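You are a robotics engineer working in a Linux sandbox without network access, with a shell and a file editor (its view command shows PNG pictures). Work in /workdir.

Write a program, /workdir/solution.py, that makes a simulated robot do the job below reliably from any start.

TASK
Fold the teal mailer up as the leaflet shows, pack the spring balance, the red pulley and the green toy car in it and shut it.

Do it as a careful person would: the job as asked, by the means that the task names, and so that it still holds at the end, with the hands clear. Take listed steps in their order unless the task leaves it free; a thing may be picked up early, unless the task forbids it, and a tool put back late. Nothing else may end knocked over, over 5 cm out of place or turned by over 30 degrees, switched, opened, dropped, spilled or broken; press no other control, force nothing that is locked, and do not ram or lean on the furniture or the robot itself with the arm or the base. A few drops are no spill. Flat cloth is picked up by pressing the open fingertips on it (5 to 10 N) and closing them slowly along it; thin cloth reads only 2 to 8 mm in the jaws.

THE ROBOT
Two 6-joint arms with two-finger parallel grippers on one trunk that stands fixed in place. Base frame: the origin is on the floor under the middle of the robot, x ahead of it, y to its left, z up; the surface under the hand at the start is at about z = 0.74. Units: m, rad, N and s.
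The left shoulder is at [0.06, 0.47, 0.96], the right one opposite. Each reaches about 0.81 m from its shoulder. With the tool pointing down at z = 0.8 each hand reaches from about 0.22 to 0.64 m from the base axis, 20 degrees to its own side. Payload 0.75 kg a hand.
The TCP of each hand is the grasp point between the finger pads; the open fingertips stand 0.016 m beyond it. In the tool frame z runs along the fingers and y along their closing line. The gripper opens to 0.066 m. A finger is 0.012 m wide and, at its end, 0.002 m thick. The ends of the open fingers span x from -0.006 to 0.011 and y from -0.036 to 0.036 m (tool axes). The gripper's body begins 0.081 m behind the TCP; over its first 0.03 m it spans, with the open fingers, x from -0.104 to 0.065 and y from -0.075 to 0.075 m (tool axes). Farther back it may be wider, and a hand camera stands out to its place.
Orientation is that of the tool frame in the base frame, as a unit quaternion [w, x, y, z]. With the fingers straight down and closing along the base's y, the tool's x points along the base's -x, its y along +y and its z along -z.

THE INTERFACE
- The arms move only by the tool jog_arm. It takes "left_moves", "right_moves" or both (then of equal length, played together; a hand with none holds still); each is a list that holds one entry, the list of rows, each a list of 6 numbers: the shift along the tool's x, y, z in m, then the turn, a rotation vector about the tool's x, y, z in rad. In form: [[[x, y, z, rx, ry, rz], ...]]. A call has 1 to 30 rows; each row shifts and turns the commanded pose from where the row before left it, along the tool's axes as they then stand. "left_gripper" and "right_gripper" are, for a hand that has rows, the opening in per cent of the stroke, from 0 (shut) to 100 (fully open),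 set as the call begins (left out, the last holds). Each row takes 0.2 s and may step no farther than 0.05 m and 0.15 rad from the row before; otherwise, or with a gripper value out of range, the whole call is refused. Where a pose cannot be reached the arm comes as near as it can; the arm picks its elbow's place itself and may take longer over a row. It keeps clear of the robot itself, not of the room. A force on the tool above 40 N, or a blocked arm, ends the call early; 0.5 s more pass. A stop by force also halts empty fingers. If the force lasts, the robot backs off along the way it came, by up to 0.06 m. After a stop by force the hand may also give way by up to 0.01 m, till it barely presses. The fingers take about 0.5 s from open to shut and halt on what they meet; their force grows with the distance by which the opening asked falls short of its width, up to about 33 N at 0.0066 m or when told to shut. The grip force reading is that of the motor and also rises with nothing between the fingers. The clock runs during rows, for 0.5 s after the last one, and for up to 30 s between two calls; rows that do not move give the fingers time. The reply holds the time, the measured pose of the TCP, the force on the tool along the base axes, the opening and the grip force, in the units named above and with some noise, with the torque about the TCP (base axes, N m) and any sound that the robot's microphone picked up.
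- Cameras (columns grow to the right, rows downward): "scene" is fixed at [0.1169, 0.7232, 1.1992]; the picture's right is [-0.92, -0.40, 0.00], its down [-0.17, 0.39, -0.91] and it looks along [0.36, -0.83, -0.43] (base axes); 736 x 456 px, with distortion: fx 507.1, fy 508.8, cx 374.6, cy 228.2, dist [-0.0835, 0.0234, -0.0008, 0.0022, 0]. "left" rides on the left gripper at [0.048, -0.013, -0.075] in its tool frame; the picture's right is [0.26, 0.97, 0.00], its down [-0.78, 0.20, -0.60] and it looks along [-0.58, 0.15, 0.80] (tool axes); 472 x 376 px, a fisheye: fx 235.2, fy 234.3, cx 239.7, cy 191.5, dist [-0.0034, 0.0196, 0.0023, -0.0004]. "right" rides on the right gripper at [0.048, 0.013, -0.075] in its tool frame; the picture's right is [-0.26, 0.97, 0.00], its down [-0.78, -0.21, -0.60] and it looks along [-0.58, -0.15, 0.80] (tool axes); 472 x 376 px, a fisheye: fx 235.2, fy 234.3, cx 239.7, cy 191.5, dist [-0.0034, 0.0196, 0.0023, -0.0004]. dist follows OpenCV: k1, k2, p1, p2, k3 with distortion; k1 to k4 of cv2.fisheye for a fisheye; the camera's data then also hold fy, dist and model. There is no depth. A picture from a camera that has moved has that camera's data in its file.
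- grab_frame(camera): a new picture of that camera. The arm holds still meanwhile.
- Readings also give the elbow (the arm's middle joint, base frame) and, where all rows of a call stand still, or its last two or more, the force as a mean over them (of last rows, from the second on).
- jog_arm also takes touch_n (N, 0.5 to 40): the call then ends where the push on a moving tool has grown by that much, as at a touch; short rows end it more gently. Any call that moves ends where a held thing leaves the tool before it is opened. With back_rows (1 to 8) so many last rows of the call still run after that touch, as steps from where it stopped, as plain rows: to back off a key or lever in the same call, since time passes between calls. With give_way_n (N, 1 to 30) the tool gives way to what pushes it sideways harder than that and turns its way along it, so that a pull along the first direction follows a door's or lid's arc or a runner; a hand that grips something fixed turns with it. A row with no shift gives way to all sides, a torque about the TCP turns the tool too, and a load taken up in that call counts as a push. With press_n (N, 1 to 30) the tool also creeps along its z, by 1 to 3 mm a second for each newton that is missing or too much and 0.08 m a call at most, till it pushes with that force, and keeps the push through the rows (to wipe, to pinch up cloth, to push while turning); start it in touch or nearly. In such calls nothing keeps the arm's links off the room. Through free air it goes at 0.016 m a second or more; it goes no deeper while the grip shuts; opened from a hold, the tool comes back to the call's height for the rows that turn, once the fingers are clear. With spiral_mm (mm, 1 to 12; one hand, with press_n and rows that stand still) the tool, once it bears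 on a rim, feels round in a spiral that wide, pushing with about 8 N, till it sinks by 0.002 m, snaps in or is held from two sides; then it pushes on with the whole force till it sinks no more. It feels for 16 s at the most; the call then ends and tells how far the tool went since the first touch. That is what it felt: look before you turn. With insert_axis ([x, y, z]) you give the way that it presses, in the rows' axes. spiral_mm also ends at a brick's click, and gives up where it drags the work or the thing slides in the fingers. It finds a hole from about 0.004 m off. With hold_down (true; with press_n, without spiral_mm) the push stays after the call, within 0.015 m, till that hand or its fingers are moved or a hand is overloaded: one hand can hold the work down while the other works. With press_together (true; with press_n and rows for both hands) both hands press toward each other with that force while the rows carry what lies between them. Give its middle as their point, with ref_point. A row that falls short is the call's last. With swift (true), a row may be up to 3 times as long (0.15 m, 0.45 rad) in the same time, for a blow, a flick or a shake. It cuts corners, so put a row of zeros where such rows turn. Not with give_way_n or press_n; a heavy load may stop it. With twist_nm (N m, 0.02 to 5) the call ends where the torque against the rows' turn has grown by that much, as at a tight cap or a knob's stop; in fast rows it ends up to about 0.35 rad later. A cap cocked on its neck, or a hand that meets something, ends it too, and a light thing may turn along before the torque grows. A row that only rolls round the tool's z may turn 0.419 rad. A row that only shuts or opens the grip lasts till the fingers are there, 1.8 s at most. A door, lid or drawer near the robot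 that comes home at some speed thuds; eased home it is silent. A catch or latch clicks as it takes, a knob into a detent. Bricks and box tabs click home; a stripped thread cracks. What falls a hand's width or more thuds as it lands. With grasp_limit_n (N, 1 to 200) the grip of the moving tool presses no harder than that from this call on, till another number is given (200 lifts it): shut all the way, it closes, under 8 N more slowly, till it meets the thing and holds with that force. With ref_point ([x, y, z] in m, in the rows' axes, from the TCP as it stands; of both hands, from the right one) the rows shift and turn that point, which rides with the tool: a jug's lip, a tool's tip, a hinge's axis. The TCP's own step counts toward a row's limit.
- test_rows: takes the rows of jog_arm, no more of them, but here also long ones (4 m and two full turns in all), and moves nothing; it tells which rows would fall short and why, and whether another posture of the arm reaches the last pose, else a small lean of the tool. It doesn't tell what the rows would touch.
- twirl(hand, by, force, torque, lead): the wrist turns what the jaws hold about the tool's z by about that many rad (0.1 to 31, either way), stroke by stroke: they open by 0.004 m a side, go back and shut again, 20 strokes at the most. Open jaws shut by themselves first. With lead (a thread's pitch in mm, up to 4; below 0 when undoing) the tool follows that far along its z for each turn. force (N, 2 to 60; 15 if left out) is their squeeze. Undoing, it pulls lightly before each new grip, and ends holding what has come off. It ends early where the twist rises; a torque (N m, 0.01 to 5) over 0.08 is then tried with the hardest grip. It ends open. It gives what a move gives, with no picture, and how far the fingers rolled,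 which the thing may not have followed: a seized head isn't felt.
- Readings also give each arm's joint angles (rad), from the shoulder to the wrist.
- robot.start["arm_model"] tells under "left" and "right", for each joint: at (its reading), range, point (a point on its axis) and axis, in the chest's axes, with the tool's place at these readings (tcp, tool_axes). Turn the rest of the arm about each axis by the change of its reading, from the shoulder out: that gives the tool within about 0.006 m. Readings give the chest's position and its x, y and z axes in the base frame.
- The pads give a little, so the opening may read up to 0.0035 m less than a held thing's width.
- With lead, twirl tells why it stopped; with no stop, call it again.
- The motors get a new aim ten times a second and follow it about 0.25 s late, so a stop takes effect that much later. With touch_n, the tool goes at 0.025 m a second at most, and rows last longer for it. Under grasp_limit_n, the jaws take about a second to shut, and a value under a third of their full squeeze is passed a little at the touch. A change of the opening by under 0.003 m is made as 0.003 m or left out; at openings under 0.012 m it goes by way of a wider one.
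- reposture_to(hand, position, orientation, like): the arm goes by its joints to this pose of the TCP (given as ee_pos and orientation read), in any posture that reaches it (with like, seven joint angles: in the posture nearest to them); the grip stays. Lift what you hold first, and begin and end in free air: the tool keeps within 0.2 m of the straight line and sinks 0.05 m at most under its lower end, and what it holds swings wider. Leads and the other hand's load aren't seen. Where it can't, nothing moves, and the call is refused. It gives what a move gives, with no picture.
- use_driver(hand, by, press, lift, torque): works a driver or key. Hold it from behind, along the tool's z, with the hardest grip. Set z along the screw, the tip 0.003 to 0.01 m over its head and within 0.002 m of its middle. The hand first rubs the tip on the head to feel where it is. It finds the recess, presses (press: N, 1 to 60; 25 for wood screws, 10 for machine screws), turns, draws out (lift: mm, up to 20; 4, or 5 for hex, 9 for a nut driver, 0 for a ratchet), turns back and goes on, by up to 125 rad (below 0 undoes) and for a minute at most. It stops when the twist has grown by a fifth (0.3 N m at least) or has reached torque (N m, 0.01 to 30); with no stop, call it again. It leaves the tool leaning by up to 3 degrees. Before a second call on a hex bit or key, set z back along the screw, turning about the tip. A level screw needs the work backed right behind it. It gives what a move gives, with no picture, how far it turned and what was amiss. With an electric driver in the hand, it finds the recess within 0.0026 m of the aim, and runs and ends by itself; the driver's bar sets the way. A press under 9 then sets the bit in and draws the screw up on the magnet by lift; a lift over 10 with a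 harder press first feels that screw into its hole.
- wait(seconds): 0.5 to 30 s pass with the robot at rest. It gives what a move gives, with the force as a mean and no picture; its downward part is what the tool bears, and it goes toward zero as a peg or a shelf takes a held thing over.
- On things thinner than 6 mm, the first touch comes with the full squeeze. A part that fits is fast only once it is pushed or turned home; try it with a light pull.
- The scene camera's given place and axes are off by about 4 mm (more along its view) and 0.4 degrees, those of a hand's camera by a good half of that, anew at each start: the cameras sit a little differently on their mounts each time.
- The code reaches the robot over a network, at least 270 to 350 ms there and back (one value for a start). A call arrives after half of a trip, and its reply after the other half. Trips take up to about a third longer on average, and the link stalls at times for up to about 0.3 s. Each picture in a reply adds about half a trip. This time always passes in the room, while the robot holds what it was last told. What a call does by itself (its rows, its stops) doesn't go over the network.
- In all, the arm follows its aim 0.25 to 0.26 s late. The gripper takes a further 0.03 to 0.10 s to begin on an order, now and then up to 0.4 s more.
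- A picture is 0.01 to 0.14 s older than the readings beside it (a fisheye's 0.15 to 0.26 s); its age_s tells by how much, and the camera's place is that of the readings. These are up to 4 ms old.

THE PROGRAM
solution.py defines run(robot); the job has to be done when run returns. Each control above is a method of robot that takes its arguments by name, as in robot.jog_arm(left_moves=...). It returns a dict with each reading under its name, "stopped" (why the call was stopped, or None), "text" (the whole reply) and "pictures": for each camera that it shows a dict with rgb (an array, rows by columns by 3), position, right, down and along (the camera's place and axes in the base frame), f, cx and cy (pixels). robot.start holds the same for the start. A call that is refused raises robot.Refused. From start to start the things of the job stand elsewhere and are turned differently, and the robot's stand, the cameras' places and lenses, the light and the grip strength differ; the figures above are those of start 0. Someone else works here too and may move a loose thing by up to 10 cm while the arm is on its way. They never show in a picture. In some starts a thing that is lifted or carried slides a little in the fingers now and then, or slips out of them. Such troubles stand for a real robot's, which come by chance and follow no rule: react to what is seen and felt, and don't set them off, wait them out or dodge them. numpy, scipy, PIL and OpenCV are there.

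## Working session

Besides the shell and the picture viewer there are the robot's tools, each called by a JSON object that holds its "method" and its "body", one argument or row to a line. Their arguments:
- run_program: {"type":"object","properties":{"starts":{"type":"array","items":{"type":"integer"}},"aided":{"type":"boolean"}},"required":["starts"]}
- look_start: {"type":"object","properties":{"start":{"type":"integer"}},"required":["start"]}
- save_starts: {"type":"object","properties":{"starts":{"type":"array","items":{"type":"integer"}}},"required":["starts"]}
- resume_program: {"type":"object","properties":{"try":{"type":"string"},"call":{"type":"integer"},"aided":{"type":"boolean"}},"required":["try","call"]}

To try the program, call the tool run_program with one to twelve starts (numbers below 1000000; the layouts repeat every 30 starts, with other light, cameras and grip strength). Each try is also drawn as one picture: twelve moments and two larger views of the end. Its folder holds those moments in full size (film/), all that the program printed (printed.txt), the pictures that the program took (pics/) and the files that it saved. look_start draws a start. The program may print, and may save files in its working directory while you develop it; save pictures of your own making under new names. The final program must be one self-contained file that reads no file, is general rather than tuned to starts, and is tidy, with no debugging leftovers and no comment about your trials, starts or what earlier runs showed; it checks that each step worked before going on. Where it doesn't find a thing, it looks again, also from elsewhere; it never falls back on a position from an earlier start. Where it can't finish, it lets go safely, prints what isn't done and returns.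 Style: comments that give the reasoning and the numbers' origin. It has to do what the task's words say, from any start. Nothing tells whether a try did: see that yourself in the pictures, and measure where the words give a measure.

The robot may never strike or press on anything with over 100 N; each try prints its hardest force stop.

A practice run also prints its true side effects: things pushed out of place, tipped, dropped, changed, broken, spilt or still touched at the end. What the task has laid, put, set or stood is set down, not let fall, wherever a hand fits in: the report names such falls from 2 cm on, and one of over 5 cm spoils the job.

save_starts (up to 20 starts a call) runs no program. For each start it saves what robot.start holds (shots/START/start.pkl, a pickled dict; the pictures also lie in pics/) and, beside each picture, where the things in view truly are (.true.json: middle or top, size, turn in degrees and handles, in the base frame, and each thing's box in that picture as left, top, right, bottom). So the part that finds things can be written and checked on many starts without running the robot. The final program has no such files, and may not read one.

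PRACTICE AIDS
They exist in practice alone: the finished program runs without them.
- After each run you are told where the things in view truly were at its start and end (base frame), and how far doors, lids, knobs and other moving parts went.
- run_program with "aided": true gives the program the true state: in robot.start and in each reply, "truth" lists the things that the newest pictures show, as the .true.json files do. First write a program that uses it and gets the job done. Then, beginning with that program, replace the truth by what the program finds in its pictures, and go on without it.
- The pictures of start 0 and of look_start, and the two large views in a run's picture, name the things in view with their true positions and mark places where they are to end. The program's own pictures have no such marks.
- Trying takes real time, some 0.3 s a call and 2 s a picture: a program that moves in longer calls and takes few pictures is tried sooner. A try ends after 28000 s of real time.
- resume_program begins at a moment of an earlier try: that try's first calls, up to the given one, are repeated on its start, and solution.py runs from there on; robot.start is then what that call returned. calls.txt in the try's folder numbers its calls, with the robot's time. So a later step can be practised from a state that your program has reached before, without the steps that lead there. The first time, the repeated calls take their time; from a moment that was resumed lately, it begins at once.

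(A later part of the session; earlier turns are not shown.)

```bash
cd /workdir && ls dev && cat dev/parts.txt && wc -l dev/*.py
```

```text
a.py
acc.pkl
b.py
band.py
c.py
cal.pkl
chk.py
core.py
dbg.py
dry.py
e1.py
e2.py
e3.py
ed.py
env.py
ex.py
ex_old.py
ex_v1.py
ex_v2.py
fake.py
find.py
geo.py
job.py
job_v1.py
job_v2.py
jq.py
lib0.py
m0.png
m1.png
m2.png
mk.py
mk.sh
model.py
mont.py
o.sh
o2.sh
p.sh
parts.txt
plan.py
t1.py
track.py
tt.py
z.png
geo.py model.py core.py track.py find.py ex.py plan.py job.py
     8 dev/a.py
     9 dev/b.py
    19 dev/band.py
     7 dev/c.py
    52 dev/chk.py
   123 dev/core.py
    76 dev/dbg.py
    30 dev/dry.py
    11 dev/e1.py
     2 dev/e2.py
     3 dev/e3.py
     7 dev/ed.py
    38 dev/env.py
   228 dev/ex.py
   241 dev/ex_old.py
   186 dev/ex_v1.py
   209 dev/ex_v2.py
    54 dev/fake.py
    95 dev/find.py
    78 dev/geo.py
   234 dev/job.py
   109 dev/job_v1.py
   161 dev/job_v2.py
     8 dev/jq.py
    47 dev/lib0.py
    17 dev/mk.py
    95 dev/model.py
    10 dev/mont.py
    50 dev/plan.py
    11 dev/t1.py
   105 dev/track.py
    31 dev/tt.py
  2354 total
```

```bash
cd /workdir && cat dev/job.py
```

```text
WORK=(.345,.07)
LOOK=Q(aim(90,68,(0,0,-1)),(15,140,230))
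def look_at(h,p,d,el=80,az=190):
    """tool pose whose camera has p in the middle of its clear view from distance d"""
    R=aim(az,el,(0,0,-1))@Ry(15); return T_(R,A(*p)+Rz(az)@Ry(-el)@A(d,0,0)-R@A(.048,0,-.075))
def see_board(g,R):
    p=A(.44,-.26,TABLE+BOARD)
    for _ in range(3):
        R.travel(R.local(look_at('right',p,.32)),66); c=g.look('right','board'); found=find_board(c,g.cam_pose(c))
        if found is None: continue
        g.board,l,w=found; p=g.board[:3,3]
        if abs(l-220)<12 and abs(w-160)<12: break
    g.say('board',g.board[:2,3]*1e3,round(l),round(w))
def clear_y(g,zones):
    y=WORK[1]
    for inset,u0,u1,v in zones:
        c=A((1,1,0),(1,-1,0),(-1,-1,0),(-1,1,0))*A(110-inset,80-inset,0)/1e3
        P=app(g.board,np.vstack([np.linspace(c[i-1],c[i],60) for i in range(4)])); u=(P[:,0]-WORK[0])*1e3; k=(u>u0)&(u<u1)
        if k.any(): y=max(y,P[k,1].max()+v/1e3)
    return y
FLAT_ZONES=((0,-65,20,253),(0,-65,100,233),(0,-120,220,150),(25,-65,30,275),(25,-95,150,262))
RAISED_ZONES=((0,-70,70,122),(25,-70,70,145))
def offset(g,W):
    d=inv(W)@g.M; return np.linalg.norm(d[:2,3]),abs(np.degrees(yaw_of(d)))
def haul(g,hands,F):
    """add sideways push until the pressed fingertips have got where they were sent"""
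    for _ in range(4):
        lag={h:(app(g.arm[h].goal,g.arm[h].at)-app(g.arm[h].true(),g.arm[h].at))*(1e3,1e3,0) for h in hands}
        if max(map(np.linalg.norm,lag.values()))<3: break
        g.move(**{h:g.arm[h].goal for h in hands},push={h:g.arm[h].push+np.clip(.3*lag[h],-2,2) for h in hands},rows=2,still=1,tag='haul')
def drag(H,W,F=5):
    g=H.g; d=W[:3,3]-g.M[:3,3]; H.go(push=(0,0,-F),rows=2)
    H.go(H.local(T_(p=d)@H.a.goal),push=(g.M[:3,:3].T@unit(d))*[1,H.s,1]*.33*F+(0,0,-F),step=.008,still=1,tag='drag'); haul(g,[H.h],F); g.M=T_(p=d)@g.M; release(g)
SPOTS=((0,180),(0,125),(35,60),(85,108),(165,60))
def turn_blank(g,W,spots=SPOTS,F=5):
    at=A(.009,0,TIP); spot={}; R={h:own(h,T_(aim(90,65)))[:3,:3] for h in HANDS}
    for h in HANDS:
        g.arm[h].at=at; ps=[A(u,-SIGN[h]*v,3)/1e3 for u,v in spots]
        spot[h]=next((p for p in ps if min(app(M,p)[0] for M in(g.M,W))>.275),ps[-1])
    pose=lambda M,z=0:{h:Q(R[h],app(M,spot[h])*1e3+(0,0,z),at) for h in HANDS}
    for h,T in pose(g.M,70).items(): H=Hand(g,h); H.travel(H.local(T),0)
    g.move(**pose(g.M,10),free=True,tag='_'); g.settle(*HANDS)
    for h,T in pose(g.M).items(): H=Hand(g,h); H.touch(H.local(T),2.5); R[h]=H.a.goal[:3,:3]; spot[h]=app(inv(g.M)@H.a.goal,at); H.bear(F)
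    way=[pose(between(g.M,W,t)) for t in steps(0,1,.2)]; d={h:app(W,spot[h])-app(g.M,spot[h]) for h in HANDS}
    g.move(**{h:[w[h] for w in way] for h in HANDS},push={h:d[h]/(np.linalg.norm(d[h])+.004)*.33*F+(0,0,-F) for h in HANDS},step=.008,still=2,tag='drag'); haul(g,HANDS,F); g.M=W
    g.move(**pose(W),push={h:(0,0,-F) for h in HANDS},tag='_'); g.move(**pose(W,8),push={h:(0,0,0) for h in HANDS},rows=3,tag='_'); g.move(**pose(W,60),free=True,tag='_')
def reachable(H,T,elbow=.45): q=ik(H.h,H.world(T)); return q is not None and q[2]>elbow
def to_look(H):
    T=next((T for v in range(0,200,10) for T in[off(LOOK,v=v)] if reachable(H,T)),LOOK); d=dist(H.goal(),T)[0]
    if d>.012: H.travel(T,66 if d<.03 or H.a.grip>50 else H.a.grip*.66)
    if H.a.grip<100: H.go(gap=66,still=1)
def flat_views(g,hands):
    for H in hands: to_look(H)
    for cam in [H.h for H in hands]+['scene']: add_view(g,g.look(cam,'cal'))
def prepare(g,L,R):
    for cam in('left','scene','right'): add_view(g,g.picture(g.r.start,cam))
    for h,a in g.arm.items(): g.anchor(h,fk(h,ik(h,park(g,h))-a.dq)); a.goal=a.true()
    for h in HANDS: survey(g,h,FAR,g.M); g.move(**{h:park(g,h)},free=True,step=.045,turn=.14,tag='_')
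    see_board(g,R); y=min(clear_y(g,FLAT_ZONES),.21); g.work=T_(Rz(np.interp(y,(.16,.21),(0,-3))),(WORK[0],y,TABLE)); g.say('work',g.work[:2,3]*1e3,'misfit',g.misfit)
    g.move(right=park(g,'right'),free=True,step=.045,turn=.14,tag='_')
    for h in HANDS: survey(g,h,NEAR,g.work); g.move(**{h:park(g,h)},free=True,step=.045,turn=.14,tag='_')
    for _ in range(4):
        d,a=offset(g,g.work); g.say('off',round(d*1e3),round(a,1))
        if d<.008 and a<3.5: break
        try: turn_blank(g,g.work)
        except Setback as e: g.say('setback',e); recover(g)
        g.epochs.append(g.M); flat_views(g,[L,R])
    if len(g.epochs)==1: flat_views(g,(L,R))
    g.say('misfit',g.misfit,'dq',np.r_[L.a.dq,R.a.dq]*1e3)
def release(g):
    if g.held: H=Hand(g,g.held[0]); (let_wall if g.hold=='hold_wall' else Hand.unhold)(H)
def recover(g):
    """after a stop: open, draw back along the fingers, and let go of the box"""
    for h in HANDS:
        H=Hand(g,h); H.a.push=np.zeros(3); H.a.goal=H.a.true()
        if(g.held and g.held[0]==h) or H.pos()[2]>200: continue
        try: H.go(off(H.goal(),z=2),gap=min(H.a.gap*1e3+25,66) if H.a.grip<50 and H.a.gap>.001 and not g.carrying else None,still=2,grasp_limit_n=200); H.go(off(back_off(H.goal(),45),z=10),step=.012,tag='retreat')
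        except Setback as e: g.say('setback in retreat',e)
    release(g)
def observe(g,tag='',other=None,**expect):
    hands=[Hand(g,h) for h in HANDS if not(g.held and g.held[0]==h)]
    for H in hands: to_look(H)
    views=[View(c,g.cam_pose(c)) for c in(g.look(cam,'_') for cam in[H.h for H in hands]+['scene'])]
    M,ang,good,n=fit_box(views,g.M,g.ang,expect,other); log_obs(g,views,tag,expect,M,ang,good,n)
    g.M,g.ang=M,dict(ang,**g.fixed)
def take_hold(g,H,hold):
    if g.held and(g.held[0],g.hold)==(H.h,hold.__name__): return
    if g.held: release(g); observe(g,'released')
    g.hold=hold.__name__; hold(H); observe(g,'held')
def straighten(H,W):
    g=H.g; H.go(push=(0,0,0),rows=2); T=inv(g.M)@H.a.goal
    H.go([H.local(between(g.M,W,t)@T) for t in steps(0,1,.2)],step=.008,turn=.05,still=2,tag='straighten'); g.M=W; release(g)
def recentre(g):
    for _ in range(3):
        d,a=offset(g,g.work); H=Hand(g,'left'); flat=max(g.ang['outerL'],g.ang['outerR'])<8
        if d<.025 and(a<8 or not(flat or g.locked)): return
        if g.locked:
            H=Hand(g,max(g.locked,key=lambda h:ik(h,Hand(g,h).world(hold_pose())) is not None)); take_hold(g,H,hold_wall); straighten(H,g.work)
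        elif flat: release(g); turn_blank(g,g.work,SPOTS[:1])
        else: take_hold(g,H,hold_base); drag(H,g.work)
        observe(g,'recentred')
def work(g,what,done,action,holder,last=False,tries=3,**expect):
    for attempt in range(tries):
        if done(g.ang): return
        try:
            recentre(g); take_hold(g,*holder); action(attempt)
            if last: release(g)
        except Setback as e: g.say('setback',what,e); recover(g)
        observe(g,what,**expect)
    if not done(g.ang): raise Stuck(what)
def height(ang,panel,u,v): return app(frames(ang)[panel],A(u,v,0)/1e3)[2]*1e3
def walls(g,L,R):
    holder=(R,hold_flap)
    for w,wall,ear in((1,'back','bearL'),(-1,'front','fearL')):
        def act(attempt):
            if attempt and g.ang[wall]<12: g.ang[ear]=0
            work(g,'lift '+ear,lambda a:a[wall]>=12 or a[ear]>8,lambda i:lift_ear(L,w,8+i),holder,tries=5,**{ear:16}); take_hold(g,*holder); raise_wall(L,w)
        work(g,wall,lambda a:a[wall]>72,act,holder,last=w<0,**{wall:84,ear:-6})
def ears(g,L,R):
    for H,O,order in((L,R,(-1,1)),(R,L,(1,-1))):
        for w in order:
            ear=('bear' if w>0 else 'fear')+H.n
            work(g,ear,lambda a:a[ear]>76,lambda i:fold_ear(H,w,150,84,20),(O,hold_base),last=H is L and w>0,**{ear:87,'back' if w>0 else 'front':77})
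def upright(g,H,O): work(g,'upright',lambda a:min(a['front'],a['back'])>81,lambda i:right_walls(H),(O,hold_base),front=83,back=83)
def side(g,H,O):
    if H.h in g.locked: return
    o,t,n=(p+H.n for p in('outer','top','inner')); holder=(O,hold_base)
    def lift_and_raise(attempt):
        if attempt and g.ang[o]<8: g.ang.update({o:0,t:0,n:0})
        work(g,'lift '+n,lambda a:height(a,n,0,212*H.s)>8,lambda i:lift_flap(H,8+i),holder,tries=5,**{n:13}); take_hold(g,*holder); raise_side2(H)
    upright(g,H,O); work(g,'raise '+o,lambda a:a[o]>28 and a[t]+a[n]>38,lift_and_raise,holder,**{o:42,t:44,n:13})
    g.work=T_(p=(WORK[0],clear_y(g,RAISED_ZONES),TABLE)); snapshot(g,'raised'+H.n); clicks=g.clicks
    def roll(attempt):
        upright(g,H,O); take_hold(g,*holder)
        if g.ang[o]<82: roll_side2(H)
        press_ridge(H,(10,16,22) if g.clicks>clicks or not attempt else(16,22,27))
    work(g,'roll '+o,lambda a:a[o]>82 and g.clicks>clicks,roll,holder,last=True,tries=4,other={o:52,t:48,n:60},**{o:90,t:90,n:90,'fear'+H.n:90,'bear'+H.n:90,'front':88,'back':88})
    g.fixed.update({p+H.n:90 for p in('outer','top','inner','fear','bear')}); g.ang.update(g.fixed); g.locked.add(H.h)
def sideR(g,L,R): side(g,R,L)
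def sideL(g,L,R): side(g,L,R)
def flaps(g,L,R):
    work(g,'tuck',lambda a:a['tuck']>42,lambda i:fold_tuck(L,110),(R,hold_wall),tuck=54)
    for H,O in((L,R),(R,L)):
        wing='wing'+H.n
        work(g,wing,lambda a:a[wing]>32,lambda i:fold_wing(H),(O,hold_wall),**{wing:44})
        work(g,'crease '+wing,lambda a:a[wing]>83,lambda i:crease_wing(H),(O,hold_wall),last=True,**{wing:92})
    snapshot(g,'wings')
    work(g,'lean',lambda a:a['lid']<-18,lambda i:lean_lid(L),(R,hold_ridge),last=True,lid=-28,tuck=42)
PLACES={CAR:(0,4,22,-25,20),PULLEY:(-17,18,26,40,20),BALANCE:(0,12,-11,0,0)}
def in_box(g,P): return (abs(app(inv(g.M),P[:3,3])[:2])<(.054,.088)).all()
def stowed(g,name,P):
    length=dict(zip(GOODS,(76,58,119)))[name]; c=app(inv(g.M)@P,A((1,1,0),(1,-1,0),(-1,-1,0),(-1,1,0))*(length/2e3,GOODS[name][0][1]/2e3,0))*1e3
    return in_box(g,P) and c[:,0].min()>-44 and abs(c[:,1]).max()<77
def locate(g,c,name):
    C=g.cam_pose(c); P=find_good(c,C,name,DESK@T_(p=(0,.1,0)),.4)
    if P is None or(abs(app(inv(g.board),P[:3,3])[:2])<(.11,.08)).all(): return P
    return find_good(c,C,name,T_(p=(*P[:2,3],TABLE+TH/1e3*in_box(g,P))),.1)
def look_down(H,p,nearest):
    g=H.g; T=next((T for el in(80,68,55) for d in np.arange(nearest,.36,.04) for T in[look_at(H.h,p,d,el,200)] if off_card(g,H.h,T,.066)>.03),None)
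    if T is not None: H.travel(H.local(T),66)
    return g.look(H.h,'goods')
def seek(H,name,first):
    g=H.g; box,board=g.M[:3,3],g.board[:3,3]
    for p in(first,board,(box+board)/2,box,board+(-.12,0,0),board+(0,-.15,0),board+(.12,0,0),box+(-.08,.15,0)):
        P=locate(g,look_down(H,p,.28),name)
        if P is not None: P=locate(g,look_down(H,P[:3,3],.2),name)
        if P is not None: log_good(g,name,P); return P
    raise Stuck('did not find the '+name)
def berth(g,name):
    _,_,u,v,tilt=PLACES[name]; return g.M@T_(Ry(-tilt)@Rz(-90),A(u,v,5+GOODS[name][0][1]/2*cs(tilt)[1])/1e3)
def choose_grasp(H,name,P,gap):
    along,lean=PLACES[name][:2]; g=H.g; options=[]
    for turn,flip,roll in itertools.product((180,) if name==PULLEY else(0,180),(0,180),(0,20,-20)):
        G=Q(Ry(lean)@np.diag([1.,-1,-1])@Rz(flip),(-along,0,6)); A_=T_(Rz(turn)@Rx(roll))@G; qs=[ik(H.h,T) for T in(P@A_,berth(g,name)@G)]
        room=min(off_card(g,H.h,back_off(P@A_,d),gap/1e3) for d in(0,30,60))
        if room>.002 and qs[1] is not None: options.append((min(room,.008)*1e3-abs(roll)/8-max(abs(q[5]) for q in qs),A_,G))
    if not options: raise Setback('no grasp')
    return max(options,key=lambda o:o[0])[1:]
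def gate(T): return [off(T,-12,200-app(T,MID)[1]*1e3),off(T,-12),T]
def over(T,d):
    z=T[:3,2]*(1,0,1); return off(T,*-d*unit(z))
def pick(H,name,P,sure):
    g=H.g; width=GOODS[name][0][1]; inside=in_box(g,P); gap=width+(10 if inside else 20); grasp,G=choose_grasp(H,name,P,gap); T=H.local(P@grasp); H.point(MID)
    way=gate(over(T,80)) if inside else[off(T,z=70)]; H.travel(way[0],gap); H.go(way+[over(T,25) if inside else off(T,z=25)],free=True); H.settle()
    c=g.look(H.h,'hover'); seen=find_good(c,g.cam_pose(c),name,P,.09); d=(1,1,1) if seen is None else(*(inv(P)@seen)[:2,3],np.arcsin((inv(P)@seen)[1,0]*np.sign((inv(P)@seen)[0,0])))
    g.say('hover',A(*d)*(1e3,1e3,57))
    if abs(d[0])<.012 and abs(d[1])<.007 and abs(d[2])<.17: T=H.local(shifted(P,(0,d[1],d[2]/2))@grasp)
    elif not sure: H.go(way[::-1],free=True); raise Setback('it lies elsewhere now')
    H.go(T,step=.008,free=True,tag='at'); H.go(gap=0,still=4,tag='grip')
    if H.a.gap<.010: H.go(gap=gap,still=2); H.go(way[::-1]); raise Setback('missed')
    g.carrying=dict(name=name,G=G,back=H.a.goal,gap=H.a.gap); H.go(over(T,25) if inside else off(T,z=25),step=.01); H.go(way[::-1],tag='lifted')
def holding(H):
    if H.g.carrying and H.a.gap<.008: H.g.carrying=None
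    return bool(H.g.carrying)
def set_down(H,T,above,gap):
    H.go(above(T,14),step=.012,free=True); limit=max(H.force()[2]+6,9)
    for d in(9,6,3,0):
        H.go(above(T,d))
        if H.force()[2]>limit: break
    H.g.note('down',[H.h]); H.g.carrying=None; H.go(gap=gap,still=3,tag='open'); H.go(above(T,80),step=.012)
def place(H,name):
    g=H.g; G=g.carrying['G']; T=H.local(berth(g,name)@G); way=gate(over(T,80))
    H.travel(way[0],loaded=True); H.go(way[1:],free=True,tag='over'); H.go(over(T,30),step=.012,free=True); H.settle()
    c=g.look(H.h,'over'); S=H.a.true()@inv(G); seen=find_good(c,g.cam_pose(c),name,S,.09)
    if not holding(H): raise Setback('dropped')
    slid=0 if seen is None else(inv(S)@seen)[0,3]; g.say('slid',round(slid*1e3,1))
    if .007<abs(slid)<.03: T=H.local(berth(g,name)@T_(p=(-slid,0,0))@G)
    set_down(H,T,over,H.a.gap*1e3+10); H.go(way[::-1],free=True)
def pack(H,name,hint):
    g=H.g; P=None
    for attempt in range(8):
        try:
            if not holding(H):
                before,P=P,seek(H,name,hint); hint=P[:3,3]
                if stowed(g,name,P): return
                pick(H,name,P,before is not None and dist(before,P)[0]<.005)
            place(H,name); hint=berth(g,name)[:3,3]
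        except Setback as e:
            g.say('setback',name,e)
            if g.carrying and not holding(H): hint=A(*H.a.true()[:2,3],TABLE)
            recover(g)
    raise Stuck('pack the '+name)
def goods(g,L,R):
    recentre(g); L.travel(off(LOOK,0,120,0))
    for name in GOODS: pack(R,name,g.board[:3,3])
    for _ in range(3):
        c=look_down(R,g.M[:3,3],.24); astray=[n for n in GOODS for P in[locate(g,c,n)] if P is None or not stowed(g,n,P)]
        if not astray: break
        for name in astray: pack(R,name,g.M[:3,3])
    observe(g,'packed')
def shut(g,L,R):
    work(g,'swing',lambda a:a['lid']>0,lambda i:swing_lid(L),(R,hold_ridge),lid=13,tuck=50)
    work(g,'shut',lambda a:a['lid']>85,lambda i:tuck_in(L),(R,hold_ridge),tries=1,lid=90,tuck=90)
STAGES=[prepare,walls,ears,sideR,sideL,flaps,goods,shut]
```

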